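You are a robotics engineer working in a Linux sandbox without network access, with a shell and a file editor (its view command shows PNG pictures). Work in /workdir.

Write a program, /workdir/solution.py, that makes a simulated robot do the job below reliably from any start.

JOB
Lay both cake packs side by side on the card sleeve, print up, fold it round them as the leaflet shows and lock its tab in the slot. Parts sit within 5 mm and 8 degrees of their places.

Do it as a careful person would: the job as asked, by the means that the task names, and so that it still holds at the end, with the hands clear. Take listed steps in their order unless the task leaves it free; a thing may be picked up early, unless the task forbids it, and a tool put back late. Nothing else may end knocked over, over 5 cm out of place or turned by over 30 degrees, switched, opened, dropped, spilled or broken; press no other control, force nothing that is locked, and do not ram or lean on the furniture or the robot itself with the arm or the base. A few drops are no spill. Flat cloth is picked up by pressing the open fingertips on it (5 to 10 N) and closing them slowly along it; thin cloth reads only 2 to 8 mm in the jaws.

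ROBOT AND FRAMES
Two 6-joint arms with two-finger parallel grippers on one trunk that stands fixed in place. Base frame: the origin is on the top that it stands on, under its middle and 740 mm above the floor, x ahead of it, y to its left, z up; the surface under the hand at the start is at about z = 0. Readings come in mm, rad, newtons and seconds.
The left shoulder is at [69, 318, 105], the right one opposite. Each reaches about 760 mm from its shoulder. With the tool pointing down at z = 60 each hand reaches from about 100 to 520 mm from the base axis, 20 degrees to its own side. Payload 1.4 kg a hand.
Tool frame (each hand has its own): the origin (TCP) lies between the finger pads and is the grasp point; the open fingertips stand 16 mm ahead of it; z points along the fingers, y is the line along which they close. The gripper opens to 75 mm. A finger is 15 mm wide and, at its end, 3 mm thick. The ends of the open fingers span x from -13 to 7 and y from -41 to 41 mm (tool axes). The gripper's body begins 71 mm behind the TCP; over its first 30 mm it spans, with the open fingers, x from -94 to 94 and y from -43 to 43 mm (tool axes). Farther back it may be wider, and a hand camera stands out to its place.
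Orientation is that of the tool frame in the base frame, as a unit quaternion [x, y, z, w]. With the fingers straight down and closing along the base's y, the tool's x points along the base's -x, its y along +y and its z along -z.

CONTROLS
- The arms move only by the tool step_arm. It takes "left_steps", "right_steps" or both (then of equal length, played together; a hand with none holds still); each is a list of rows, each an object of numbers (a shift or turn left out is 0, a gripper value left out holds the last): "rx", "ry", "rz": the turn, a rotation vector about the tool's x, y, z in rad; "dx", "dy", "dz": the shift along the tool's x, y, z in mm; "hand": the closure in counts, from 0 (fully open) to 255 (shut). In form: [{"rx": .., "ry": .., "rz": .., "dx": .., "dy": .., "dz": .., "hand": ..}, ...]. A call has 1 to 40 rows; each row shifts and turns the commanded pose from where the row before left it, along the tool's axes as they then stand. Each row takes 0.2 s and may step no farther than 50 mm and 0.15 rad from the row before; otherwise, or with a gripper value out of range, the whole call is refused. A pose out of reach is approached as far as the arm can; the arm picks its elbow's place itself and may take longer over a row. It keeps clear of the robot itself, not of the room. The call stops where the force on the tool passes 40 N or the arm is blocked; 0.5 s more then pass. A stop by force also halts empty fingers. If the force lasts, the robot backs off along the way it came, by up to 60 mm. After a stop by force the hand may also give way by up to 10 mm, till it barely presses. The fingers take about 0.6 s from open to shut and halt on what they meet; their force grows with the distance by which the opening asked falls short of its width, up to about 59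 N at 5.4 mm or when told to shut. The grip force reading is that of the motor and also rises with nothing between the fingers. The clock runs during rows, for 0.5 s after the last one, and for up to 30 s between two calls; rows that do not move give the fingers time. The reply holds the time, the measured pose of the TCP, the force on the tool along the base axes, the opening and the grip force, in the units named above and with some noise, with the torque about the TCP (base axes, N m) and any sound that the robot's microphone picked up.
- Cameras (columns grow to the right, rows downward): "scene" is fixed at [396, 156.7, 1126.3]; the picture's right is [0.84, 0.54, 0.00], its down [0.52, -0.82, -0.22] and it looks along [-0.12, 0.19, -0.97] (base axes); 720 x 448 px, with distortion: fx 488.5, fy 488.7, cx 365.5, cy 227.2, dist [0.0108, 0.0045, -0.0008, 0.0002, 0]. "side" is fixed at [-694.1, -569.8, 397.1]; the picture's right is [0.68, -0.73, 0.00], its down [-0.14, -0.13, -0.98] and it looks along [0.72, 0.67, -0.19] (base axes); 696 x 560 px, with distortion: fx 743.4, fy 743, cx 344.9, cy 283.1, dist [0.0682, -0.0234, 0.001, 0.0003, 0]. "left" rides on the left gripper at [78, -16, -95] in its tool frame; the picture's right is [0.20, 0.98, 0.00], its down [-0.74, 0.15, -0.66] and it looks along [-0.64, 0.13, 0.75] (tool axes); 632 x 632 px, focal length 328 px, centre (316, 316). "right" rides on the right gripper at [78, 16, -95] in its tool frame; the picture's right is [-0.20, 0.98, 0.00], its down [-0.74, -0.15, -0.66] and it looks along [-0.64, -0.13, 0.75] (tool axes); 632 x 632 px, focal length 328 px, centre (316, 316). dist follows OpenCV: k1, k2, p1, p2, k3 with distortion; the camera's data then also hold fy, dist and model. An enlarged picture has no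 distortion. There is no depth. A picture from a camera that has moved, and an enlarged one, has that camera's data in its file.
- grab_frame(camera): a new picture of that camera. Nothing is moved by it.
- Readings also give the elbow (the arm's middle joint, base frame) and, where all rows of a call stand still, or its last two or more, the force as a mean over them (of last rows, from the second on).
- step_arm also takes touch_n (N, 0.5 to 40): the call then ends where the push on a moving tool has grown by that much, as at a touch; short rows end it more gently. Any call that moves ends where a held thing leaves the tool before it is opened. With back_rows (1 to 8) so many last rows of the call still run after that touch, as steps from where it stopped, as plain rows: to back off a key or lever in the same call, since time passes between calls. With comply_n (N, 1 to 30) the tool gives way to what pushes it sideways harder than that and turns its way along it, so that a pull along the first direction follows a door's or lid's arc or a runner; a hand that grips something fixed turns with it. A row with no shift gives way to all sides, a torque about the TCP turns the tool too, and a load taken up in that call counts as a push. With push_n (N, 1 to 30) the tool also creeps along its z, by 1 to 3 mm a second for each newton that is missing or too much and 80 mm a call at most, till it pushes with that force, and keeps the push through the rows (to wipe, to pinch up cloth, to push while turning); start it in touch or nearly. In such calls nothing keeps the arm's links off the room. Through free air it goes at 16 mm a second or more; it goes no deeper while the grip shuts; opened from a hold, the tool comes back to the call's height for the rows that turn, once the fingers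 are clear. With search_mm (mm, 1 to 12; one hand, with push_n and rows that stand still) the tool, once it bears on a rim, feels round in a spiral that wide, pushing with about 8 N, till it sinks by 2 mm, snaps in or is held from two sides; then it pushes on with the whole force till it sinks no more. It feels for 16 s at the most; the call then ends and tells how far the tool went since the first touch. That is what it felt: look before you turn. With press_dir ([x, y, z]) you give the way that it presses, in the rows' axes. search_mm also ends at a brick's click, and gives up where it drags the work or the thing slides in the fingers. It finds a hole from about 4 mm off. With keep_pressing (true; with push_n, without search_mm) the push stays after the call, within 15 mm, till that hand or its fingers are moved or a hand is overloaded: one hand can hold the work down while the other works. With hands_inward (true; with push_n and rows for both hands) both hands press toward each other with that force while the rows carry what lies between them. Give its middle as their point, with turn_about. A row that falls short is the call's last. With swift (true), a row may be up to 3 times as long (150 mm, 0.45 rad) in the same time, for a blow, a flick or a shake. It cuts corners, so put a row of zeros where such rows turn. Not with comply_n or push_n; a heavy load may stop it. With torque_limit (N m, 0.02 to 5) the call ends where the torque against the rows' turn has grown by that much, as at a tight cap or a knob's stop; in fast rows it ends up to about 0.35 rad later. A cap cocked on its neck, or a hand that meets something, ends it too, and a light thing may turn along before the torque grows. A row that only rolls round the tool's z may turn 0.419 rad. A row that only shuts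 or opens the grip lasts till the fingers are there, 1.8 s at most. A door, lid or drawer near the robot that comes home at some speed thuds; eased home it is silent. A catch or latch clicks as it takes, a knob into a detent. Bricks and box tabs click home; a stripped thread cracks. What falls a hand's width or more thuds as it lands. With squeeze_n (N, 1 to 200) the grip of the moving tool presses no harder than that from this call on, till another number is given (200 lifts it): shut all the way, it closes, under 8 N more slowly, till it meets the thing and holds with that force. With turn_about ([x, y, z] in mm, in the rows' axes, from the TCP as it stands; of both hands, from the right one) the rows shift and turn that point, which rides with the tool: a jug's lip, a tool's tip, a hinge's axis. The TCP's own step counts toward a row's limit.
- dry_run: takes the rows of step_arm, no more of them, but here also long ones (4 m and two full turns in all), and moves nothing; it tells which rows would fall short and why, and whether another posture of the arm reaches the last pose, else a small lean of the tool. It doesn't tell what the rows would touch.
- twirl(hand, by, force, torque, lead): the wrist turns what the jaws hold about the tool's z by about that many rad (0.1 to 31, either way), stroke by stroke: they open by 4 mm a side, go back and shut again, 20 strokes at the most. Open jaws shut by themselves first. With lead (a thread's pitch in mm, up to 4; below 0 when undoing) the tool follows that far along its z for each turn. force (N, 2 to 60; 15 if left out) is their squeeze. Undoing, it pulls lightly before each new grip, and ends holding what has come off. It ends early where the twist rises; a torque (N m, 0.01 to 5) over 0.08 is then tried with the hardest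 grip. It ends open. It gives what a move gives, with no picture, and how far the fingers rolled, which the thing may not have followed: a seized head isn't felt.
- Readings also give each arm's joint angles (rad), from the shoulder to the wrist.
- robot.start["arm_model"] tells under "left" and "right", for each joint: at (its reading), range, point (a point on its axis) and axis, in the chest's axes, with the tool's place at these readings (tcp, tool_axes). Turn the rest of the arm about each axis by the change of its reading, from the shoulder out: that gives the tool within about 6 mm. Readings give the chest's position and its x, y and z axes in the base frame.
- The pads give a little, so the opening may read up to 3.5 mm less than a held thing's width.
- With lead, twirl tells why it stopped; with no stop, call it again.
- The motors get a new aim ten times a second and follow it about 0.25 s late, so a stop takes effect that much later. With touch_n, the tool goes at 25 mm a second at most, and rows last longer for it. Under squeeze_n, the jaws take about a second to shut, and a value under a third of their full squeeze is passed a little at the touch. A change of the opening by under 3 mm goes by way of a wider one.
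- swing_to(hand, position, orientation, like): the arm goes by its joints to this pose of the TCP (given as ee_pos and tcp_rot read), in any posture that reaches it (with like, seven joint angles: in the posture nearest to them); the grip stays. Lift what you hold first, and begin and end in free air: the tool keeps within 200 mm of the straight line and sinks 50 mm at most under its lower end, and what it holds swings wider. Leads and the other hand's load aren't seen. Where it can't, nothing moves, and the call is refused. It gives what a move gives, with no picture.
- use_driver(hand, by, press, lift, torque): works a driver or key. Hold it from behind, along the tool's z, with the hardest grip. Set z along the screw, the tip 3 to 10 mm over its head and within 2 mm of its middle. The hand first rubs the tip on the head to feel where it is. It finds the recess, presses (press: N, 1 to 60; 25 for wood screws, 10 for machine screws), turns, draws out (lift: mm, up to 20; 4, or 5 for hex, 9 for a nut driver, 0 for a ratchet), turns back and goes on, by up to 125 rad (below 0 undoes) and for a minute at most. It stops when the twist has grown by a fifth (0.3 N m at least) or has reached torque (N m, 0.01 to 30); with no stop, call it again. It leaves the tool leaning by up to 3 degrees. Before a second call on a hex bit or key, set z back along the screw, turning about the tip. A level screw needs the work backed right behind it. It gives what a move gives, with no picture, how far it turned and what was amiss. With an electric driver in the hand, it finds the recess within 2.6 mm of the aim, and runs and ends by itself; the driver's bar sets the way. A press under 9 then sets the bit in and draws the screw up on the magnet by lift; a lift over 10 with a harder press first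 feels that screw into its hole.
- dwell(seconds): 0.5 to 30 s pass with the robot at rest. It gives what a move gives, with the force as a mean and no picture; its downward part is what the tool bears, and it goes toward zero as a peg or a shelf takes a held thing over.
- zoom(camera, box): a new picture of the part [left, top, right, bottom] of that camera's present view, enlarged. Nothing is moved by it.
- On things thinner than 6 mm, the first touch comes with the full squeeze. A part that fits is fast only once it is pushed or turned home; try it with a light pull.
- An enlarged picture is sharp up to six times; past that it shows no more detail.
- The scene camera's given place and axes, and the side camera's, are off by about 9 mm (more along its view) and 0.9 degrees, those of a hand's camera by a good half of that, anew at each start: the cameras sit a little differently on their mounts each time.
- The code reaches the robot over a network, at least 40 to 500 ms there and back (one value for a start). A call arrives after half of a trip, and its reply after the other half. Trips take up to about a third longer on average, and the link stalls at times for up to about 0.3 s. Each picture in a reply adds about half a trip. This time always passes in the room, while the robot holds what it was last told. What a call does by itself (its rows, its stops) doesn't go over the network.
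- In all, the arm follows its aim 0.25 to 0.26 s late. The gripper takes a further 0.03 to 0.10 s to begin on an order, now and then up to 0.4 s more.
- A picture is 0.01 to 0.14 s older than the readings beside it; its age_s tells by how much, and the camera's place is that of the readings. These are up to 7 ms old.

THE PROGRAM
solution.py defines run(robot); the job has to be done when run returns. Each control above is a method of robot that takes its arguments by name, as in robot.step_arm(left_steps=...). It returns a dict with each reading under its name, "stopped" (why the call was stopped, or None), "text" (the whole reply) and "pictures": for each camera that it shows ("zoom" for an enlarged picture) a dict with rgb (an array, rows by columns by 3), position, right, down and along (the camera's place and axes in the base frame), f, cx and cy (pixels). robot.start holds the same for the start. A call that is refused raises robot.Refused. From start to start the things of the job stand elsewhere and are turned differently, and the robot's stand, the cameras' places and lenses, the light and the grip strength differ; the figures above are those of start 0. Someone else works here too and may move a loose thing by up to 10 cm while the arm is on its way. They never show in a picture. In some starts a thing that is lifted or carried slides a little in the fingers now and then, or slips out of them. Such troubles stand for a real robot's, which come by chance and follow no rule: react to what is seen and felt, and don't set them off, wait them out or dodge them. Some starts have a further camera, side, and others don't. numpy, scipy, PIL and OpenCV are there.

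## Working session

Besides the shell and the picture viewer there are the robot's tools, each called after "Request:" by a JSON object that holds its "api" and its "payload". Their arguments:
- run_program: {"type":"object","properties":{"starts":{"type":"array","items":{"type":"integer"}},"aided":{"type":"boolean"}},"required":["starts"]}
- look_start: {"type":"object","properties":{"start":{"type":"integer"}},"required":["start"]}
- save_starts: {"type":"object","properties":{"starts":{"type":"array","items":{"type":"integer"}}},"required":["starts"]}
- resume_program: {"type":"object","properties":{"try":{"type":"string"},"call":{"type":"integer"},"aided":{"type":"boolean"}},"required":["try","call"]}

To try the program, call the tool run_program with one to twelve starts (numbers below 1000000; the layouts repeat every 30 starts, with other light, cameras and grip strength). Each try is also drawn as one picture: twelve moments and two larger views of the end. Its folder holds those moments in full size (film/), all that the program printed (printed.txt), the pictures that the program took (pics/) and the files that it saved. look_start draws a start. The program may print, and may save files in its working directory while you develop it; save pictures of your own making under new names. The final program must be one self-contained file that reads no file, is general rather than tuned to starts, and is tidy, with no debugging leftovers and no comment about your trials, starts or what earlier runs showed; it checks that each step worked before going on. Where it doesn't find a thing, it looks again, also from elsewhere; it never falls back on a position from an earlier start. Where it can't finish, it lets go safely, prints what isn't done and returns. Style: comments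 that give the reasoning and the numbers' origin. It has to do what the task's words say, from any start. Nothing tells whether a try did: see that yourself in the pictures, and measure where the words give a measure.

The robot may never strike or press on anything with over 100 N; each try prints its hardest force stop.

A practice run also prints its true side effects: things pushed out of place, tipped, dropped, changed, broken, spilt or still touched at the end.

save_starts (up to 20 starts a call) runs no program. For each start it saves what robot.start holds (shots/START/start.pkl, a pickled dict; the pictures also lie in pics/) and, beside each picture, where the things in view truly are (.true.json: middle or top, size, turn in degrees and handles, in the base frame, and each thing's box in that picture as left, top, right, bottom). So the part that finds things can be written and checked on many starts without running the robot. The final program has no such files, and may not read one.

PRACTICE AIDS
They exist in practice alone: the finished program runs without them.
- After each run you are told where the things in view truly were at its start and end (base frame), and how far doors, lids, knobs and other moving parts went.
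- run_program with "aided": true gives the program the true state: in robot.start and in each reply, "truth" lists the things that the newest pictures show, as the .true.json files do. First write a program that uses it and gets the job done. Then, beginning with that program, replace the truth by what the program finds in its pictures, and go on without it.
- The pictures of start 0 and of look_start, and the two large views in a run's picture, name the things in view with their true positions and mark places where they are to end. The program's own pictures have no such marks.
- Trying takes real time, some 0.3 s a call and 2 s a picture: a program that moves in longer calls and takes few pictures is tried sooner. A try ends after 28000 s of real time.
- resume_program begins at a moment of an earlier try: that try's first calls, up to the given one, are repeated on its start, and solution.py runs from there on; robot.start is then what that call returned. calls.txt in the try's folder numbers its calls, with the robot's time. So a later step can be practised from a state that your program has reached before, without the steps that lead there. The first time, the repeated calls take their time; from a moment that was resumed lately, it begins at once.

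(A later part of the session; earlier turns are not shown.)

View /workdir/view/a.jpg

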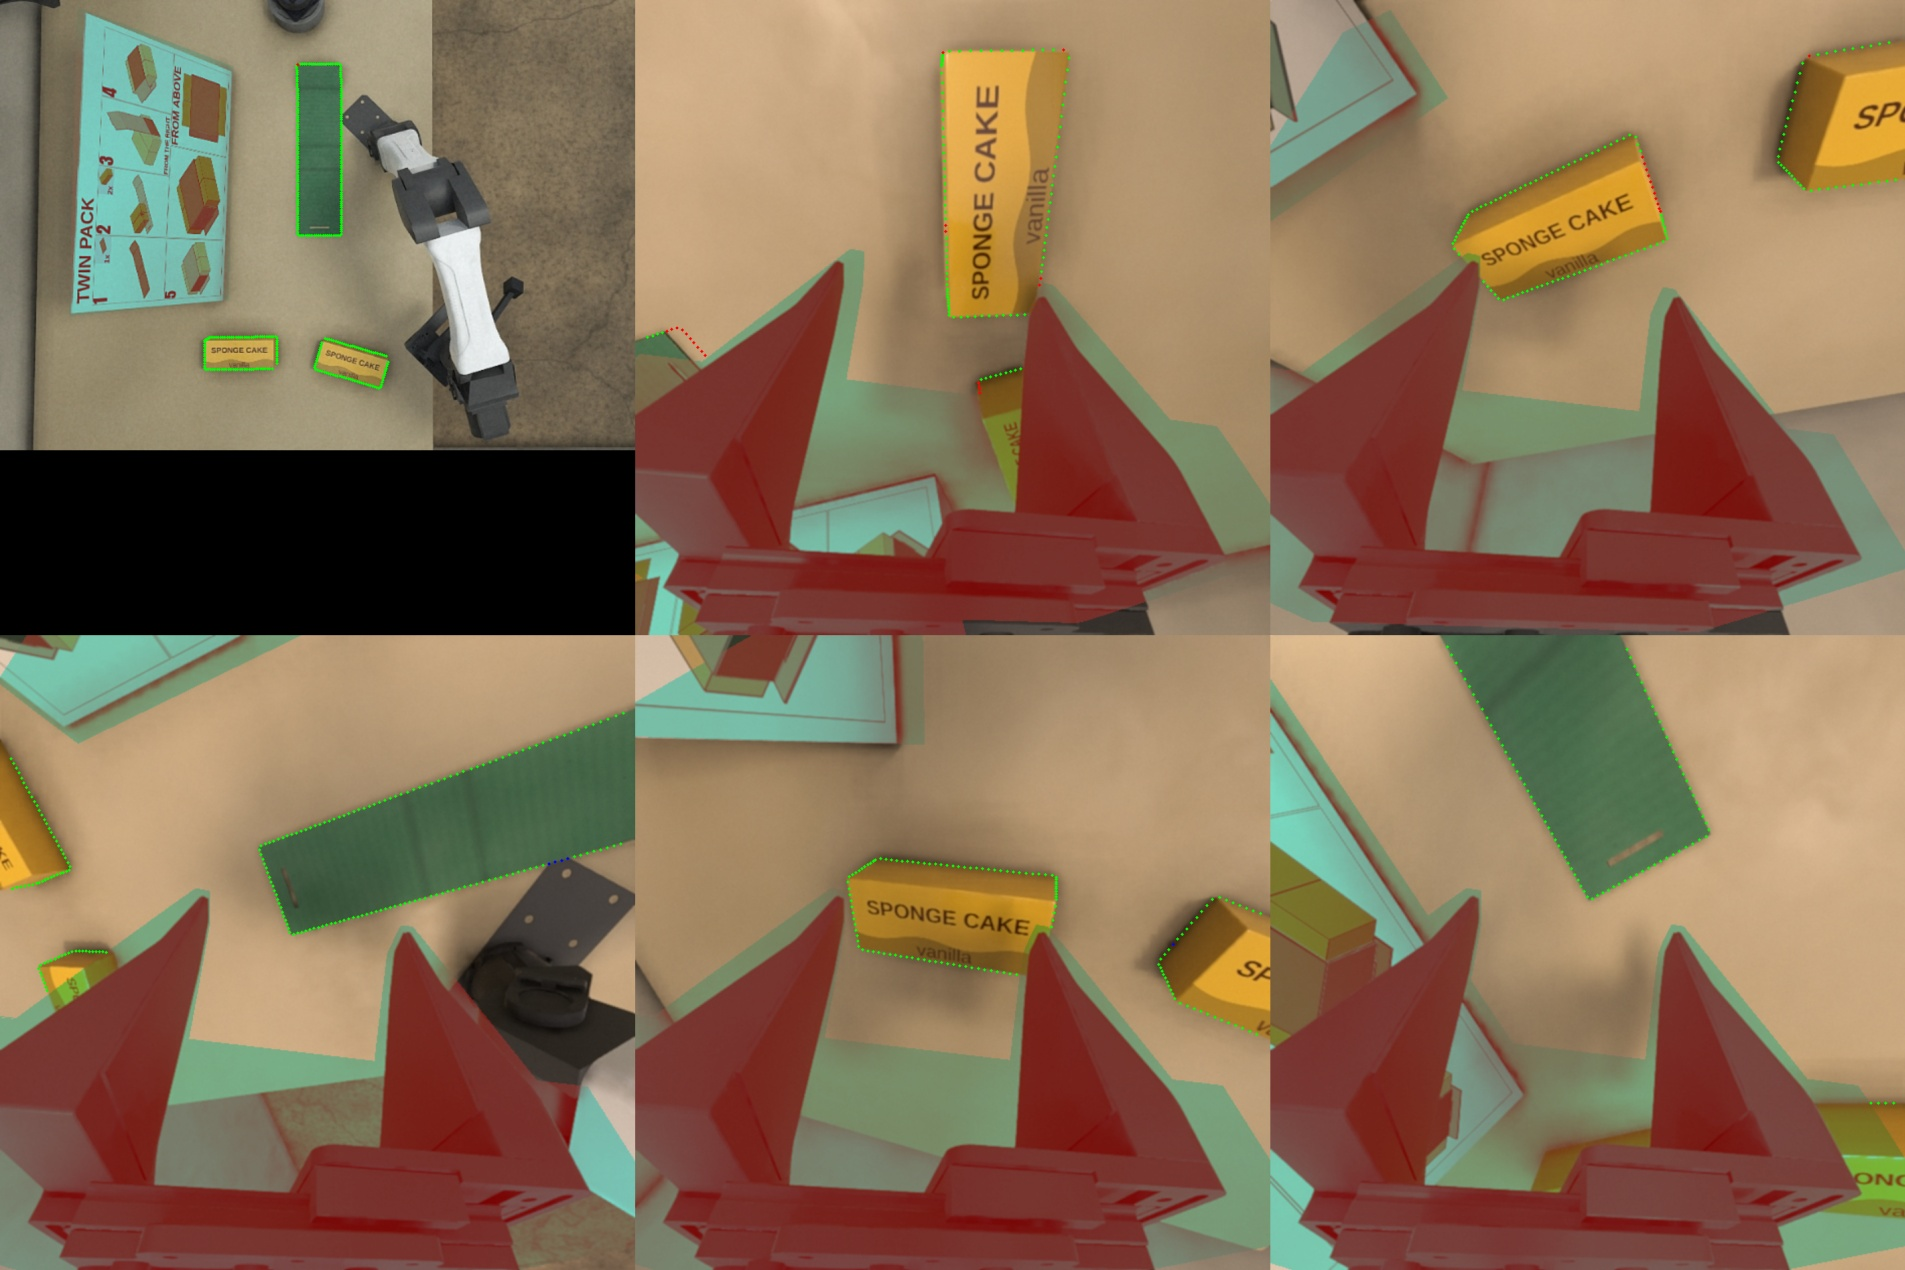

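```bash
cd /workdir; ls; ls src dev; wc -l src/*; cat src/a_geometry.py
```

```text
dev
pics
runs
shots
solution.py
src
start0
view
dev:
cal1.py
cal2.py
cal3.py
cal4.py
cal_006_start29.pkl
e1.py
e10.py
e11.py
e12.py
e13.py
e14.py
e15.py
e16.py
e17.py
e18.py
e19.py
e2.py
e20.py
e21.py
e22.py
e3.py
e4.py
e5.py
e6.py
e7.py
e8.py
e9.py
ekf.py
kin.py
kin0.py
last.sh
leaf.py
lib0.py
lib1.py
lib2.py
mont.py
ortho.py
ov_arm.py
overview.py
p1.py
p2.py
plan.py
poses_006_start29.pkl
survey.pkl
survey.py
t.py
tips.py
vis0.py

src:
a_geometry.py
b_things.py
c_belief.py
d_plans.py
  160 src/a_geometry.py
  259 src/b_things.py
  332 src/c_belief.py
  242 src/d_plans.py
  993 total
"""Twin pack: lay two cake packs on a card sleeve, fold it round them and lock its tab.

One arm does the job:
  1. find table, leaflet, sleeve and packs, and calibrate the arm on them with its camera;
  2. slide the sleeve to where the hand has room for the whole fold;
  3. lay the packs on the base panel and close the gap between them;
  4. pinch the tab wall and crease the hinges, so that the card stays curled;
  5. push the curled card over the packs and steer the tab into its slot.

Lengths are in mm and poses are 4 x 4 matrices; most functions take whole arrays of them.
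"""
import cv2
import numpy as np
from scipy.ndimage import map_coordinates
from scipy.sparse import coo_matrix
from scipy.sparse.csgraph import dijkstra
from scipy.spatial.transform import Rotation


class Setback(Exception):
    """A step did not come off. It may be tried again after a new look."""


# ------------------------------------------------------------------------------ geometry

X, Y, Z = range(3)
rad, inv, norm = np.radians, np.linalg.inv, np.linalg.norm


def shift(x=0.0, y=0.0, z=0.0):
    x, y, z = np.broadcast_arrays(x, y, z)
    T = np.zeros(x.shape + (4, 4)) + np.eye(4)
    T[..., X, 3], T[..., Y, 3], T[..., Z, 3] = x, y, z
    return T


def turn(axis, angle):
    T = np.zeros(np.shape(angle) + (4, 4)) + np.eye(4)
    i, j = (axis + 1) % 3, (axis + 2) % 3
    T[..., i, i] = T[..., j, j] = np.cos(angle)
    T[..., j, i] = np.sin(angle)
    T[..., i, j] = -T[..., j, i]
    return T


def flat(spot):
    """The pose on the table for [x, y, yaw]."""
    spot = np.asarray(spot, float)
    return shift(spot[..., 0], spot[..., 1]) @ turn(Z, spot[..., 2])


def spot_of(T):
    return np.stack([T[..., X, 3], T[..., Y, 3], np.arctan2(T[..., Y, X], T[..., X, X])], -1)


def pose(v):
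    """The pose for [x, y, z, rotation vector]."""
    T = shift(v[..., 0], v[..., 1], v[..., 2])
    R = Rotation.from_rotvec(v[..., 3:].reshape(-1, 3)).as_matrix()
    T[..., :3, :3] = R.reshape(v.shape[:-1] + (3, 3))
    return T


def vector_of(T):
    return np.r_[T[:3, 3], Rotation.from_matrix(T[:3, :3]).as_rotvec()]


def placed(T, points):
    """Points (n x 3) given in the frames T, in the frame that T is given in."""
    return np.asarray(points, float) @ np.swapaxes(T[..., :3, :3], -1, -2) + T[..., None, :3, 3]


def wrapped(angle, period=2 * np.pi):
    return (angle + period / 2) % period - period / 2


def grid(*axes):
    return np.stack(np.meshgrid(*axes, indexing='ij'), -1).reshape(-1, len(axes)).astype(float)


def box_distance(points, half):
    """Signed distance from a box round the origin with these half sizes."""
    d = np.abs(points) - half
    return norm(np.maximum(d, 0), axis=-1) + np.minimum(d.max(-1), 0)


def straight(A, B, step=15.0, angle=0.1):
    """Poses along the straight way from A (left out) to B."""
    v = vector_of(inv(A) @ B)
    n = int(max(norm(v[:3]) / step, norm(v[3:]) / angle)) + 1
    return A @ pose(np.arange(1, n + 1)[:, None] / n * v)


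def search(score, middle, spread, rounds=40, crowd=150):
    """The best point of a rugged score, by differential evolution."""
    rng = np.random.default_rng(0)
    x = middle + rng.normal(size=(4 * crowd, len(middle))) * spread
    x[0] = middle
    s = score(x)
    keep = np.argsort(-s)[:crowd]
    x, s = x[keep], s[keep]
    for _ in range(rounds):
        good = x[np.argsort(-s)[rng.integers(crowd // 8, size=crowd)]]
        a, b = x[rng.integers(crowd, size=(2, crowd))]
        trial = x + rng.uniform(0.3, 0.9, (crowd, 1)) * (good - x + a - b)
        t = score(trial)
        better = t > s
        x[better], s[better] = trial[better], t[better]
    return x[s.argmax()], s.max()


# ------------------------------------------------------------------------------- the arm

# Link lengths and joint ranges are those of robot.start['arm_model'], whose third joint is
# fixed and is left out. side is +1 for the left arm and -1 for the right one.
JOINT_LOW = np.array([-2.583, -1.536, 0.035, -1.536, 0.035, -2.059])
JOINT_HIGH = np.array([3.019, 2.059, 3.054, 1.536, 3.107, 2.059])
WRIST_TO_TOOL = turn(Y, np.pi / 2) @ shift(44, 0, 166.3)
TIP = 16.0      # the fingertips stand this far ahead of the TCP
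OPEN = 75.0


def arm_base(side):
    return np.array([60.0, 300.0 * side])


def links(q, side):
    """The frames of upper arm, forearm, wrist and tool."""
    q = np.moveaxis(q, -1, 0)
    upper = shift(*arm_base(side), 105) @ turn(Z, -side * q[0]) @ shift(20) @ turn(Y, q[1])
    fore = upper @ shift(z=264) @ turn(Y, q[2] - np.pi / 2)
    wrist = fore @ shift(245, 0, 60) @ turn(Y, q[3])
    tool = wrist @ shift(74) @ turn(Z, side * (q[4] - np.pi / 2)) @ turn(X, -side * q[5])
    return upper, fore, wrist, tool @ WRIST_TO_TOOL


def joints_for(tool, side):
    """The joint angles, elbow up, for a pose of the tool; nan where it is out of reach."""
    T = shift(*-arm_base(side), -105) @ tool @ inv(WRIST_TO_TOOL)
    swing = np.arctan2(T[..., Y, 3], T[..., X, 3])
    T = turn(Z, -swing) @ T
    yaw = np.arcsin(np.clip(T[..., Y, X], -1, 1))
    pitch = wrapped(np.arctan2(-T[..., Z, X], T[..., X, X]) - np.pi / 2) + np.pi / 2
    rest = turn(Z, -yaw) @ turn(Y, -pitch) @ T
    roll = np.arctan2(rest[..., Z, Y], rest[..., Y, Y])
    out, up = T[..., X, 3] - 20 - 74 * np.cos(pitch), T[..., Z, 3] + 74 * np.sin(pitch)
    a, b, c = 264, np.hypot(245, 60), np.hypot(out, up)
    with np.errstate(invalid='ignore'):
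        shoulder = np.arctan2(out, up) - np.arccos((a * a + c * c - b * b) / (2 * a * c))
        elbow = np.arccos((c * c - a * a - b * b) / (2 * a * b)) + np.arctan2(60, 245)
    return np.stack([-side * swing, shoulder, elbow, pitch - shoulder - elbow + np.pi / 2,
                     np.pi / 2 + side * yaw, -side * roll], -1)


def slack(q):
    """How far (rad) the joints are from the ends of their ranges."""
    room = np.minimum(q - JOINT_LOW, JOINT_HIGH - q)
    # A nearly stretched elbow turns small errors of reach into large ones of angle.
    room[..., 2] -= 0.6 * (q[..., 2] < np.pi / 2)
    return np.nan_to_num(room.min(-1), nan=-9.0)
```

```bash
cd /workdir; cat src/b_things.py
```

```text
# ---------------------------------------------------------------------------- the things

# The sleeve's frame lies under the middle of its base panel, with x toward the hinges.
# Its panels are base, side wall, top and tab wall; all sizes are measured on the parts.
PANELS = np.array([121.0, 43.6, 106.9, 41.0])
CARD_WIDTH, CARD = 80.0, 2.0
FLAT_FOLDS = rad([0.0, 0.0, 20.0])      # the tab wall comes slightly raised
SLEEVE_ENDS = (-60.5, 252.0)
SLOT = -46.5
PACK = np.array([120.0, 50.0, 40.0])
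PACK_PLACES = np.array([32.5, -17.5])   # touching, between the side wall and the slot

# Sleeve and packs as six boxes, and the thing (0 sleeve, 1 and 2 packs) that each belongs to.
BOX_HALF = np.array([[length, CARD_WIDTH, CARD] for length in PANELS] + [PACK, PACK]) / 2
BOX_THING = np.array([0, 0, 0, 0, 1, 2])
GREEN, YELLOW = 0, 1
BOX_COLOUR = np.minimum(BOX_THING, YELLOW)
CORNERS = grid([-1, 1], [-1, 1], [-1, 1])

# The leaflet is a 420 x 306 mm sheet that leans at 60 degrees; its stand reaches 193 mm back.
# Its frame lies at the middle of the lower edge, with y pointing to the back.
LEAFLET_FACE = turn(X, rad(60))
LEAFLET_CORNERS = np.array([[-210, 0, 0], [210, 0, 0], [210, 306, 0], [-210, 306, 0]])
# Spots of the print (across, up the sheet) that are green, yellow and blank.
LEAFLET_PRINT = (
    [(90, 42), (165, 42), (90, 90), (165, 90), (127, 67), (-25, 93), (-59, 51), (-66, 88),
     (12, 97), (-152, 194), (-180, 183), (-124, 206), (165, 213), (-179, 64), (73, 181)],
    [(110, 110), (155, 110), (110, 21), (155, 21), (1, 51), (-25, 44), (28, 60), (-75, 197),
     (-17, 261)],
    [(58, 70), (195, 77), (-152, 140), (-52, 155), (141, 158), (-159, 233), (41, 246),
     (-152, 22), (41, 291), (141, 255), (35, 20), (-105, 110)])


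def panel_frames(folds):
    """The middles of the four panels in the sleeve's frame, for three hinge angles."""
    T = shift(np.zeros(folds.shape[:-1]), 0, CARD / 2)
    frames = [T]
    for i in range(3):
        T = T @ shift(PANELS[i] / 2) @ turn(Y, -folds[..., i]) @ shift(PANELS[i + 1] / 2)
        frames.append(T)
    return np.stack(frames, -3)


def leaflet_distance(points, leaflet):
    """Distance from the wedge that the leaflet and its stand take up."""
    x, y, z = np.moveaxis(placed(inv(flat(leaflet)), points), -1, 0)
    beside = np.abs(x) - 210
    before = np.maximum(np.maximum(z * 0.5 - y * 0.866, y - 193), z - 265)
    return np.where((beside > 0) & (before > 0), np.hypot(beside, before),
                    np.maximum(beside, before))


# ------------------------------------------------------------------------------ pictures

class Picture:
    """A camera's picture, its lens and its colours as they differ from the table's."""

    def __init__(self, data):
        self.given = shift(*data['position'])
        axes = np.array([data['right'], data['down'], data['along']]).T
        self.given[:3, :3] = Rotation.from_matrix(axes).as_matrix()
        self.focal = np.array([data['f'], data.get('fy') or data['f']])
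        self.centre = np.array([data['cx'], data['cy']]) - 0.5
        self.distortion = np.zeros(5) if data.get('dist') is None else np.array(data['dist'])
        self.rgb = np.asarray(data['rgb'], np.float32)
        self.size = np.array(self.rgb.shape[1::-1])

    def pixels(self, camera, points):
        """Where points show when the camera has this pose; far outside if behind it."""
        P = placed(inv(camera), points)
        depth = P[..., Z]
        x, y = (np.clip(P[..., i] / np.maximum(depth, 1), -2, 2) for i in (X, Y))
        k1, k2, p1, p2, k3 = self.distortion
        r2 = x * x + y * y
        g = 1 + r2 * (k1 + r2 * (k2 + r2 * k3))
        uv = np.stack([x * g + 2 * p1 * x * y + p2 * (r2 + 2 * x * x),
                       y * g + 2 * p2 * x * y + p1 * (r2 + 2 * y * y)], -1)
        return np.where(((depth > 10) & (r2 < 2.2))[..., None], uv * self.focal + self.centre, -999)

    def shows(self, uv, border=0):
        return ((uv >= border) & (uv <= self.size - 1 - border)).all(-1)

    def at(self, image, uv, outside=False):
        ij = np.clip(np.rint(uv).astype(int), 0, self.size - 1)
        return np.where(self.shows(uv), image[ij[..., 1], ij[..., 0]], outside)

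    def sort_colours(self, camera, table_points):
        """Colour ratios don't change with shade, and the table's take out the camera's cast."""
        red, green, blue = cv2.split(cv2.GaussianBlur(self.rgb, (0, 0), 0.8) + 4)
        maps = np.log(green / red), np.log(green / blue), (red + green + blue) / 3
        uv = self.pixels(camera, table_points)
        u, v, light = (self.at(m, uv) for m in maps)
        beige = (u > -0.25) & (u < 0.08) & (v > 0.08) & (v < 0.36) & (light > 45)
        if beige.sum() < 10:
            raise Setback('the picture shows no table')
        beige &= light > 0.75 * np.median(light[beige])
        u0, v0, light0 = (np.median(m[beige]) for m in (u, v, light))
        u, v, self.light = maps[0] - u0, maps[1] - v0, maps[2] / light0
        # Against the table the card has u = 0.5, a pack v = 0.3 to 0.9, the floor u = -0.08.
        self.hue = np.stack([u, v])
        self.mask = np.stack([(u > 0.3) & (v > -0.15), (v > 0.27) & (u < 0.12)])
        self.dark = (self.light < np.where(v < -0.04, 0.5, 0.3)) & ~self.mask.any(0)
        # These are linear in the share that a thing has of a pixel, so they don't shift edges.
        red, green, blue = cv2.split(self.rgb)
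        self.tint = np.stack([green - np.exp(u0) * red, green - np.exp(v0) * blue]) / light0
        return self

    def blot(self, camera, outline):
        """A mask of what a flat or convex thing with these corners covers."""
        mask = np.zeros(self.light.shape, np.uint8)
        between = np.linspace(0, 1, 12)[:, None, None, None]
        points = between * outline[:, None] + (1 - between) * outline
        uv = self.pixels(camera, points.reshape(-1, 3))
        uv = uv[uv[:, 0] > -999]
        if len(uv):
            cv2.fillConvexPoly(mask, cv2.convexHull(uv.astype(np.int32)), 1)
        return mask > 0


def on_table(xy, height=0.0):
    return np.concatenate([xy, np.full(xy.shape[:-1] + (1,), height)], -1)


def softened(mask, pixels=1.5):
    return cv2.GaussianBlur(mask.astype(np.float32), (0, 0), pixels)


def leaflet_blot(picture, camera, leaflet):
    return picture.blot(camera, placed(flat(leaflet) @ LEAFLET_FACE, LEAFLET_CORNERS))


def gripper_blot(picture, mount, width):
    """A mask of what the fingers and the gripper's body hide from the hand's camera."""
    finger = np.array([[x, y, z] for back, thick, z in ((-7, 4, 17), (-66, 26, -48))
                       for x in (back, 8) for y in (-1, thick)]) + [0, width / 2, 0]
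    parts = finger, finger * [1, -1, 1], grid([-92, 12], [-72, 72], [-46, -75])
    return np.any([picture.blot(mount, part) for part in parts], 0)


def find_leaflet(picture, camera, near=None):
    """The leaflet's spot, by its print, and the share of the print that matches there."""
    u, v = picture.hue
    green, yellow = picture.mask[GREEN] | (u > 0.25) & (v > -0.12), picture.mask[YELLOW]
    blank = (v < -0.05) & (u < 0.2) & (picture.light > 0.55)
    spots = on_table(np.concatenate(LEAFLET_PRINT).astype(float))
    kinds = np.repeat(range(3), [len(s) for s in LEAFLET_PRINT])

    def scorer(blur):
        maps = [softened(m, blur) for m in (green, yellow, blank)]

        def score(leaflet):
            face = flat(leaflet) @ LEAFLET_FACE
            uv = picture.pixels(camera, placed(face, spots))
            shares = [picture.at(m, uv[:, kinds == k]).mean(-1) for k, m in enumerate(maps)]
            facing = ((camera[:3, 3] - face[:, :3, 3]) * face[:, :3, Z]).sum(-1) > 0
            return np.cbrt(np.prod(shares, 0)) * facing
        return score

    if near is None:
        # Its green drawings lie low on the sheet, so green spots tell where to try.
        xy = grid(np.arange(-650, 750, 24), np.arange(-750, 750, 24))
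        xy = xy[picture.at(softened(green, 4), picture.pixels(camera, on_table(xy, 60))) > 0.3]
        yaw = rad(np.arange(0, 360, 6))
        tried = flat(np.c_[np.repeat(xy, len(yaw), 0), np.tile(yaw, len(xy))])
        tried = spot_of(np.concatenate([tried @ shift(-127, -33), tried @ shift(25, -46)]))
        if not len(tried):
            return np.zeros(3), 0.0
        near = tried[np.argsort(-scorer(4)(tried))[:4]]
    sharp = scorer(1.5)
    return max((search(sharp, spot, [15, 15, 0.08], 20, 60) for spot in np.atleast_2d(near)),
               key=lambda found: found[1])


def table_votes(picture, camera, leaflet, standing):
    """For each pixel, how much it speaks for or against being table."""
    # The floor can be of the table's colour, but a sharp edge parts them. So the table is
    # the smooth beige that reaches in between the things that stand on it.
    u, v = (softened(hue) for hue in picture.hue)
    logs = np.log(cv2.GaussianBlur(picture.rgb, (0, 0), 1.5) + 8)
    slope = np.hypot(*np.gradient(logs, axis=(0, 1))).max(-1)
    sheet = leaflet_blot(picture, camera, leaflet)
    feet = placed(flat(leaflet), LEAFLET_CORNERS[:2])[:, :2]
    sure = picture.blot(camera, on_table(np.r_[feet, standing, [arm_base(1), arm_base(-1), [0, 0]]]))
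    beige = (np.abs(u) < 0.1) & (v > -0.08) & (v < 0.14) & ~sheet
    smooth = beige & (slope < 0.009 + np.median(slope[beige & sure]))
    _, labels = cv2.connectedComponents(cv2.erode(smooth.astype(np.uint8), np.ones((4, 4))))
    seeds = np.bincount(labels[sure], minlength=labels.max() + 1) > 40
    grown = cv2.dilate((seeds[labels] & (labels > 0)).astype(np.uint8), np.ones((9, 9))) > 0
    unsure = picture.dark | picture.mask.any(0) | sheet | (labels > 0)
    return np.where(grown | sure, 1.0, np.where(unsure, 0, -0.3))


class Table:
    """The table top: a rectangle given by the normals of its edges and their offsets."""

    def __init__(self, pictures, camera, leaflet, standing):
        steps = np.arange(-1000, 1000, 8)
        cells, middle, best = on_table(grid(steps, steps)), len(steps) // 2, -np.inf
        # The arm hides a different part in each picture, so the best vote counts.
        votes = np.max([p.at(table_votes(p, camera, leaflet, standing), p.pixels(camera, cells))
                        for p in pictures], 0).astype(np.float32).reshape(len(steps), -1) - 0.03
        for degrees in range(90):
            turned = cv2.warpAffine(votes, cv2.getRotationMatrix2D((middle, middle), -degrees, 1),
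                                    votes.shape, borderValue=-0.03)
            # The mast stands on the table, so the rectangle is grown from the origin.
            ends = [[middle - 15, middle + 15], [middle - 15, middle + 15]]
            for axis in (0, 1) * 3:
                low, high = ends[1 - axis]
                sums = np.cumsum(np.moveaxis(turned, axis, 0)[:, low:high].sum(1))
                ends[axis] = [sums[:middle].argmin() + 1, sums[middle:].argmax() + middle + 1]
            total = turned[slice(*ends[0]), slice(*ends[1])].sum()
            if total > best:
                best, (x, y) = total, (np.array(ends) - middle - 0.5) * 8
                axes = turn(Z, rad(degrees))[:2, :2].T
                self.normals = np.concatenate([axes, -axes])
                self.offsets = np.array([x[1], y[1], -x[0], -y[0]])

    def inside(self, xy):
        """How far points lie inside each of the four edges."""
        return self.offsets - xy[..., :2] @ self.normals.T


def find_oblong(picture, camera, colour, size, ignored):
    """The spot of the best oblong of this colour and size, and the share of it that shows."""
    mask = picture.mask[colour] & ~ignored
    if colour == YELLOW:
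        mask = (picture.hue[1] > 0.17) & (picture.hue[0] < 0.1) & ~ignored & (
            softened(mask, 6) > 0.02)
    bare = (np.abs(picture.hue) < 0.1).all(0) & ~picture.dark & ~ignored
    fill, out = softened(mask) - 0.7 * softened(bare), softened(mask)
    half = np.asarray(size) / 2
    inner = grid(np.linspace(-0.92, 0.92, 14), [-0.75, -0.25, 0.25, 0.75], [1]) * half
    rim = np.r_[grid(np.linspace(-1, 1, 10), [-1, 1], [0]), grid([-1, 1], [-0.6, 0, 0.6], [0])]
    # A tall thing's sides show too, so its rim is looked for that much farther out.
    rim *= half + 5 + 0.4 * half[Z]

    def score(spots):
        T = flat(spots) @ shift(z=half[Z])
        return (picture.at(fill, picture.pixels(camera, placed(T, inner))).mean(-1)
                - 0.5 * picture.at(out, picture.pixels(camera, placed(T, rim))).mean(-1))

    xy = grid(np.arange(-500, 750, 16), np.arange(-850, 850, 16))
    xy = xy[picture.at(out, picture.pixels(camera, on_table(xy, size[Z]))) > 0.5]
    if not len(xy):
        return np.zeros(3), 0.0
    yaw = rad(np.arange(0, 180, 10))
    tried = np.c_[np.repeat(xy, len(yaw), 0), np.tile(yaw, len(xy))]
    return search(score, tried[score(tried).argmax()], [15, 15, 0.1], 20, 60)


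def slot_showing(picture, camera, sleeve):
    """How clearly a sleeve at this spot shows a bright slot with green card on both sides."""
    across = grid(np.arange(-78, -28, 0.5), np.linspace(-14, 14, 9), [CARD])
    uv = picture.pixels(camera, placed(flat(sleeve), across))
    green = picture.at(picture.hue[GREEN], uv).reshape(-1, 9).mean(1)
    beside = np.minimum(green[:-28], green[28:])
    return float((beside - green[14:-14])[beside > 0.3].max(initial=0))
```

```bash
cd /workdir; cat src/c_belief.py
```

```text
# -------------------------------------------------------------------- calibrating by sight

def fingertip(picture, near):
    """The top of the dark finger near this pixel, or None without a plain table behind it."""
    left, top = np.rint(near).astype(int) - 32
    patch = cv2.resize(picture.light[top:top + 64, left:left + 64], None, fx=4, fy=4,
                       interpolation=cv2.INTER_CUBIC)
    behind, finger = np.median(patch[:40]), np.percentile(patch[-60:], 10)
    if behind < 0.6 or finger > 0.55 * behind:
        return None
    rows, columns = np.nonzero(patch < (behind + finger) / 2)
    if rows.min() < 20:
        return None
    apex = np.array([columns[rows < rows.min() + 6].mean(), rows.min()]) / 4 - 0.4 + [left, top]
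    around = apex + [[-8, -2], [0, -6], [8, -2]]
    plain = max(np.abs(picture.at(hue, around)).max() for hue in picture.hue) < 0.12
    return apex if plain and picture.at(picture.dark, apex + [0, 7]) else None


# That top is the corner of the finger's end next to the camera, in the tool's frame.
FINGERTIPS = np.array([[6.3, -39.0, 15.8], [6.3, 39.0, 15.8]])


def first_box_hit(boxes, eye, points):
    """For rays from the eye through points: the number of the first box met, or -1."""
    local = inv(boxes)
    start = placed(local, eye[None])
    ray = placed(local, points) - start + 1e-9
    a, b = (BOX_HALF[:, None] - start) / ray, (-BOX_HALF[:, None] - start) / ray
    enter, leave = np.minimum(a, b).max(-1), np.maximum(a, b).min(-1)
    enter[(enter > leave) | (leave < 0)] = np.inf
    return np.where(np.isfinite(enter.min(0)), enter.argmin(0), -1)


class Outline:
    """Points along the outlines that the boxes show to a camera."""

    def __init__(self, picture, camera, boxes, things, blind):
        eye, pieces = camera[:3, 3], []
        for box in np.flatnonzero(np.isin(BOX_THING, things)):
            half, local_eye = BOX_HALF[box], placed(inv(boxes[box]), [eye])[0]
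            for along, a, b in grid(range(3), [-1, 1], [-1, 1]).astype(int):
                i, j = (along + 1) % 3, (along + 2) % 3
                # An edge belongs to the outline if one of its two faces is seen and one not.
                if (a * local_eye[i] > half[i]) != (b * local_eye[j] > half[j]) and half[along] > 5:
                    P = np.zeros((int(half[along] / 2), 3))
                    P[:, along] = np.linspace(-1, 1, len(P)) * (half[along] - 2.5)
                    P[:, i], P[:, j] = a * half[i], b * half[j]
                    pieces.append(np.c_[np.full(len(P), box), P, P + np.eye(3)[along]])
        rows = np.concatenate(pieces)
        self.box, self.local = rows[:, 0].astype(int), rows[:, 4:]
        ahead = self.pixels(picture, camera, boxes)
        self.local = rows[:, 1:4]
        uv = self.pixels(picture, camera, boxes)
        normal = (ahead - uv)[:, ::-1] * [1, -1] + 1e-9
        world = self.points(boxes)
        inner = self.points(boxes, 0.98)
        normal *= np.sign(((uv - picture.pixels(camera, inner)) * normal).sum(-1))[:, None]
        self.normal = normal / np.maximum(norm(normal, axis=-1, keepdims=True), 1e-12)
        # Only an edge with its own box on one side and another colour on the other one shows.
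        pixel = (self.normal @ camera[:3, :2].T) * norm(world - eye, axis=-1)[:, None] / picture.focal[0]
        keep = picture.shows(uv, 8) & (norm(ahead - uv, axis=-1) > 0.15) & ~picture.at(blind, uv)
        colours = np.r_[BOX_COLOUR, -1]
        for step, own in ((-4, True), (-1, True), (1.5, False), (5, False)):
            seen = colours[first_box_hit(boxes, eye, world + step * pixel)]
            keep &= (seen == BOX_COLOUR[self.box]) == own
        keep &= first_box_hit(boxes, eye, world - pixel) == self.box
        self.box, self.local, self.normal = self.box[keep], self.local[keep], self.normal[keep]
        self.colour, self.thing = BOX_COLOUR[self.box], BOX_THING[self.box]

    def points(self, boxes, scale=1.0):
        T = boxes[..., self.box, :3, :]
        return (T[..., :3] * (scale * self.local[:, None])).sum(-1) + T[..., 3]

    def pixels(self, picture, camera, boxes):
        return picture.pixels(camera, self.points(boxes))

    def measure(self, picture, uv, reach):
        """How far out (pixels) each edge really lies, nan if not found; and which are hidden."""
        steps = np.arange(-reach - 4, reach + 5)
        line = uv[:, None] + steps[:, None] * self.normal[:, None]

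        def along(image):
            return map_coordinates(image, line[..., ::-1].transpose(2, 0, 1), order=1, mode='nearest')

        def runs(values, first, last):
            return np.mean([values[:, k:k + 2 * reach + 1] for k in range(first + 4, last + 5)], 0)

        green = (self.colour == GREEN)[:, None]
        u, v = along(picture.hue[0]), along(picture.hue[1])
        hue = np.where(green, u * (v > -0.15), v * (u < 0.15))
        inside, outside = runs(hue, -3, -2), runs(hue, 2, 3)
        dark = picture.at(picture.dark, line, True)
        clear = runs(dark, -4, 4) == 0
        edge = (inside > np.where(green, 0.25, 0.15)) & (outside < 0.55 * inside) & clear
        steep = (runs(hue, -2, -1) - runs(hue, 1, 2)) * edge / (1 + (steps[4:-4] / reach) ** 2 / 2)
        best = steep.argmax(-1)
        tint = np.where(green, along(picture.tint[GREEN]), along(picture.tint[YELLOW]))
        tint = np.take_along_axis(tint, best[:, None] + np.arange(9), -1)
        high, low = tint[:, :2].mean(-1, keepdims=True), tint[:, -2:].mean(-1, keepdims=True)
        # The share of the thing in the five middle pixels tells where between them it ends.
        share = np.clip((tint[:, 2:-2] - low) / np.maximum(high - low, 1e-3), -0.2, 1.2).sum(-1)
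        found = (steep.max(-1) > 0.06) & ((high - low)[:, 0] > 0.02)
        return np.where(found, best - reach - 2.5 + share, np.nan), ~clear[:, reach]


class Belief:
    """One Kalman filter for the errors of arm and cameras and for the places of the things.

    The hand camera measures things and fingertips in the same picture, so what it leaves
    open (a shift of the whole world) doesn't matter for handling them.
    """
    # The parts of the state and their spreads at first, after the errors stated for this robot.
    PARTS = dict(offsets=rad([2, 2, 2, 4.5, 4.5, 3]),       # of the joints' readings
                 sag=rad([0, 0.15, 0.3, 1.2, 1.2, 0]),      # of the joints, per N m of weight
                 gains=[0.004] * 6,
                 shift=[15] * 3,
                 mount=[4] * 3 + [rad(0.5)] * 3,
                 scene=[8, 8, 12] + [rad(0.7)] * 3,
                 things=[0] * 18,                           # six for each, from its anchor
                 folds=[0, 0, rad(1)],
                 jitter=[0.4] * 3 + [rad(0.12)] * 3,        # new in each picture
                 swell=[0.35] * 2)                          # of green and yellow outlines, likewise
    SPREAD = np.concatenate(list(PARTS.values()))
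    AT = {name: slice(end - len(part), end) for (name, part), end
          in zip(PARTS.items(), np.cumsum([len(part) for part in PARTS.values()]))}
    FRESH = slice(AT['jitter'].start, None)

    def __init__(self, side, middle):
        self.side = side
        self.x, self.P = np.zeros(len(self.SPREAD)), np.diag(self.SPREAD ** 2)
        self.x[self.AT['folds']] = FLAT_FOLDS
        self.anchors = np.array([np.eye(4)] * 3)
        self.held = None
        self.middle = middle    # a posture amid the work, round which the errors are laid out
        self.middle_load = self.weight_torques(middle)

    def weight_torques(self, q):
        """N m on the joints; the masses (kg) are estimates for an arm of this size."""
        frames = links(q, self.side)
        masses = [(1.47, [0, 0, 132]), (0.98, [122, 0, 30]), (0.87, [54, 0, 0]), (0.65, [-44, 0, -106])]
        middles = [placed(T, [at])[..., 0, :] for T, (_, at) in zip(frames, masses)]
        joints = [(T[..., :3, 3], T[..., :3, Y]) for T in frames[:3]]
        joints.append((placed(frames[2], [[74, 0, 0]])[..., 0, :], self.side * frames[2][..., :3, Z]))
        torques = np.zeros(q.shape)
        for j, (point, axis) in enumerate(joints):
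            lever = sum(mass * (middle - point) for (mass, _), middle in zip(masses[j:], middles[j:]))
            torques[..., j + 1] = (np.cross(lever, [0, 0, -9.81e-3]) * axis).sum(-1)
        return torques

    def errors(self, q, x):
        """What has to be added to the joints' readings, and the shift of the whole arm."""
        offsets = x[..., self.AT['offsets']]
        joints = (offsets + x[..., self.AT['sag']] * (self.weight_torques(q) - self.middle_load)
                  + x[..., self.AT['gains']] * (q - self.middle))
        moved = links(self.middle + offsets, self.side)[-1] - links(self.middle, self.side)[-1]
        return joints, shift(*np.moveaxis(x[..., self.AT['shift']] - moved[..., :3, 3], -1, 0))

    def tool(self, q, x=None):
        """The true pose of the tool at these readings of the joints."""
        joints, moved = self.errors(q, self.x if x is None else x)
        return moved @ links(q + joints, self.side)[-1]

    def readings_for(self, tool):
        """What the joints read when the tool truly has this pose."""
        q = true = joints_for(inv(self.errors(self.middle, self.x)[1]) @ tool, self.side)
        for _ in range(2):
            q = true - self.errors(np.nan_to_num(q), self.x)[0]
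        return q

    def things(self, x=None):
        """The poses of the sleeve and the two packs; that of a held pack in the tool's frame."""
        x = self.x if x is None else x
        return self.anchors @ pose(x[..., self.AT['things']].reshape(x.shape[:-1] + (3, 6)))

    def spots(self):
        return spot_of(self.things())

    def folds(self):
        return self.x[self.AT['folds']]

    def boxes(self, q, x=None):
        x = self.x if x is None else x
        things = self.things(x)
        if self.held:
            things[..., self.held, :, :] = self.tool(q, x) @ things[..., self.held, :, :]
        return np.concatenate([things[..., :1, :, :] @ panel_frames(x[..., self.AT['folds']]),
                               things[..., 1:, :, :] @ shift(z=PACK[Z] / 2)], -3)

    def camera(self, picture, x=None):
        x = self.x if x is None else x
        jitter = pose(x[..., self.AT['jitter']])
        if picture.mount is None:
            return picture.given @ pose(x[..., self.AT['scene']]) @ jitter
        return self.tool(picture.joints, x) @ jitter @ picture.mount @ pose(x[..., self.AT['mount']])

    def loosen(self, thing, mm, degrees):
        """Allow for a thing having slid and turned on the table by about so much."""
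        at = self.AT['things'].start + 6 * thing + np.array([0, 1, 5])
        self.P[at, at] += np.array([mm, mm, rad(degrees)]) ** 2

    def put(self, thing, T, spread=(0,) * 6):
        """Start a thing anew at this pose."""
        at = self.AT['things'].start + 6 * thing + np.arange(6)
        self.anchors[thing], self.x[at] = T, 0
        self.P[at] = self.P[:, at] = 0
        self.P[at, at] = np.square(spread)

    def bend(self, folds, degrees):
        """Start the hinges anew at these angles."""
        at = self.AT['folds']
        self.x[at] = folds
        self.P[at] = self.P[:, at] = 0
        self.P[at, at] = np.eye(3) * rad(degrees) ** 2

    def roots(self):
        """Independent steps of one standard deviation each, as rows."""
        scale = np.sqrt(np.diag(self.P)) + 1e-9
        values, vectors = np.linalg.eigh(self.P / scale / scale[:, None])
        return (vectors * np.sqrt(np.abs(values)) * scale[:, None]).T[values > 1e-9]

    def predict(self, picture, outline, x):
        return outline.pixels(picture, self.camera(picture, x), self.boxes(picture.joints, x))

    def rough_fit(self, picture, outline, roots):
        """The state that lays the outlines on their colours, wherever these lie."""
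        uv = self.predict(picture, outline, self.x + np.r_[0 * roots[:1], 0.01 * roots])
        basis, sizes, motions = np.linalg.svd((uv[1:] - uv[0]).reshape(len(roots), -1) / 0.01,
                                              full_matrices=False)
        count = int((sizes / np.sqrt(len(outline.box)) > 1.5).sum())
        if not count:
            return self.x
        steps = basis[:, :count].T @ roots
        depth = []
        for mask in picture.mask & ~picture.blind:
            mask = cv2.morphologyEx(mask.astype(np.uint8), cv2.MORPH_CLOSE, np.ones((7, 7)))
            depth.append(cv2.distanceTransform(mask, cv2.DIST_L2, 3)
                         - cv2.distanceTransform(1 - mask, cv2.DIST_L2, 3))
        some = slice(None, None, len(outline.box) // 120 + 1)
        green, normal = outline.colour[some] == GREEN, outline.normal[some]
        hidden = picture.dark | picture.blind

        def scorer(width):
            def level(at):
                value = np.where(green, picture.at(depth[GREEN], at), picture.at(depth[YELLOW], at))
                return np.tanh(value / width) * ~picture.at(hidden, at, True)

            def score(z):
                at = self.predict(picture, outline, self.x + z @ steps)[:, some]
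                fit = 1.4 * level(at - normal * width) - level(at + normal * width)
                return 40 * fit.mean(-1) - 0.5 * (z ** 2).sum(-1)
            return score

        wide = sizes[0] / np.sqrt(len(outline.box))
        z = search(scorer(np.clip(wide / 3, 4, 10)), np.zeros(count), 1.0, 30, 20 * min(count, 6))[0]
        near = np.minimum(6 * np.sqrt(len(outline.box)) / sizes[:count], 1)
        return self.x + search(scorer(4), z, near, 15, 48)[0] @ steps

    def fit(self, picture, things):
        """The state and covariance after this picture, and each thing's edges: found, expected."""
        roots, x = self.roots(), self.x

        def outline_at(x):
            return Outline(picture, self.camera(picture, x), self.boxes(picture.joints, x),
                           things, picture.blind)

        outline = outline_at(x)
        if len(outline.box) > 10:
            x = self.rough_fit(picture, outline, roots)
        z = np.linalg.lstsq(roots.T, x - self.x, rcond=None)[0]
        for reach in (9, 5, 3):
            outline = outline_at(x)
            uv = self.predict(picture, outline, x)
            out, hidden = outline.measure(picture, uv, reach)
            found = np.isfinite(out)
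            seen = uv + np.nan_to_num(out)[:, None] * outline.normal
            for _ in range(3):
                near = x + np.r_[0 * roots[:1], 1e-3 * roots]
                off = ((self.predict(picture, outline, near) - seen) * outline.normal).sum(-1)
                off += near[:, self.AT['swell']][:, outline.colour]
                slopes = (off[1:] - off[0]) / 1e-3
                # Edges are good to about 0.7 pixels; those much farther off are something else.
                weights = found / 0.7 ** 2 / (1 + (off[0] / (reach / 3)) ** 2) ** 2
                normal = np.eye(len(z)) + (slopes * weights) @ slopes.T
                z = np.linalg.solve(normal, (slopes * weights) @ (z @ slopes - off[0]))
                x = self.x + z @ roots
        good = found & (np.abs(off[0]) < 1.6)
        counts = [np.bincount(outline.thing[kept], minlength=3) for kept in (good, good | ~hidden)]
        return x, roots.T @ np.linalg.solve(normal, roots), *counts

    def see_fingertips(self, picture):
        def predict(x):
            return picture.pixels(picture.mount @ pose(x[..., self.AT['mount']]), FINGERTIPS)

        for i in range(2):
            uv = predict(self.x + np.r_[[0 * self.x], 1e-4 * np.eye(len(self.x))])[:, i]
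            seen = fingertip(picture, uv[0])
            if seen is not None:
                self.correct(seen - uv[0], (uv[1:] - uv[0]).T / 1e-4, 1.2)

    def correct(self, surprise, slopes, spread):
        """A plain Kalman step, left out if the surprise is beyond belief."""
        S = slopes @ self.P @ slopes.T + spread ** 2 * np.eye(len(surprise))
        if surprise @ np.linalg.solve(S, surprise) < 20:
            gain = self.P @ slopes.T @ inv(S)
            self.x, self.P = self.x + gain @ surprise, self.P - gain @ S @ gain.T

    def see(self, picture, things=(0, 1, 2)):
        """Take a picture in. Returns the things that it shows well, and those that it belies."""
        x, P, found, expected = self.fit(picture, things)
        for thing in things:
            if expected[thing] > 12 and found[thing] < 0.8 * expected[thing] and thing != self.held:
                # Someone may have moved it by up to 10 cm. Believe that if it fits far better.
                before = self.P.copy()
                self.loosen(thing, 50, 20)
                moved = self.fit(picture, things)
                if (moved[2][thing] > max(1.25 * found[thing], 0.7 * moved[3][thing], 20)
                        and moved[2].sum() > found.sum() + 8):
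                    x, P, found, expected = moved
                else:
                    self.P = before
        shown = {t for t in things if found[t] > max(0.6 * expected[t], 15)}
        belied = {t for t in things if expected[t] > 25 and found[t] < 0.45 * expected[t]}
        if shown and belied:
            return self.see(picture, [t for t in things if t not in belied])[0], belied
        if shown:
            self.x, self.P = x, P
            self.x[self.FRESH] = self.P[self.FRESH] = self.P[:, self.FRESH] = 0
            self.P[self.FRESH, self.FRESH] = np.diag(self.SPREAD[self.FRESH] ** 2)
        return shown, belied
```

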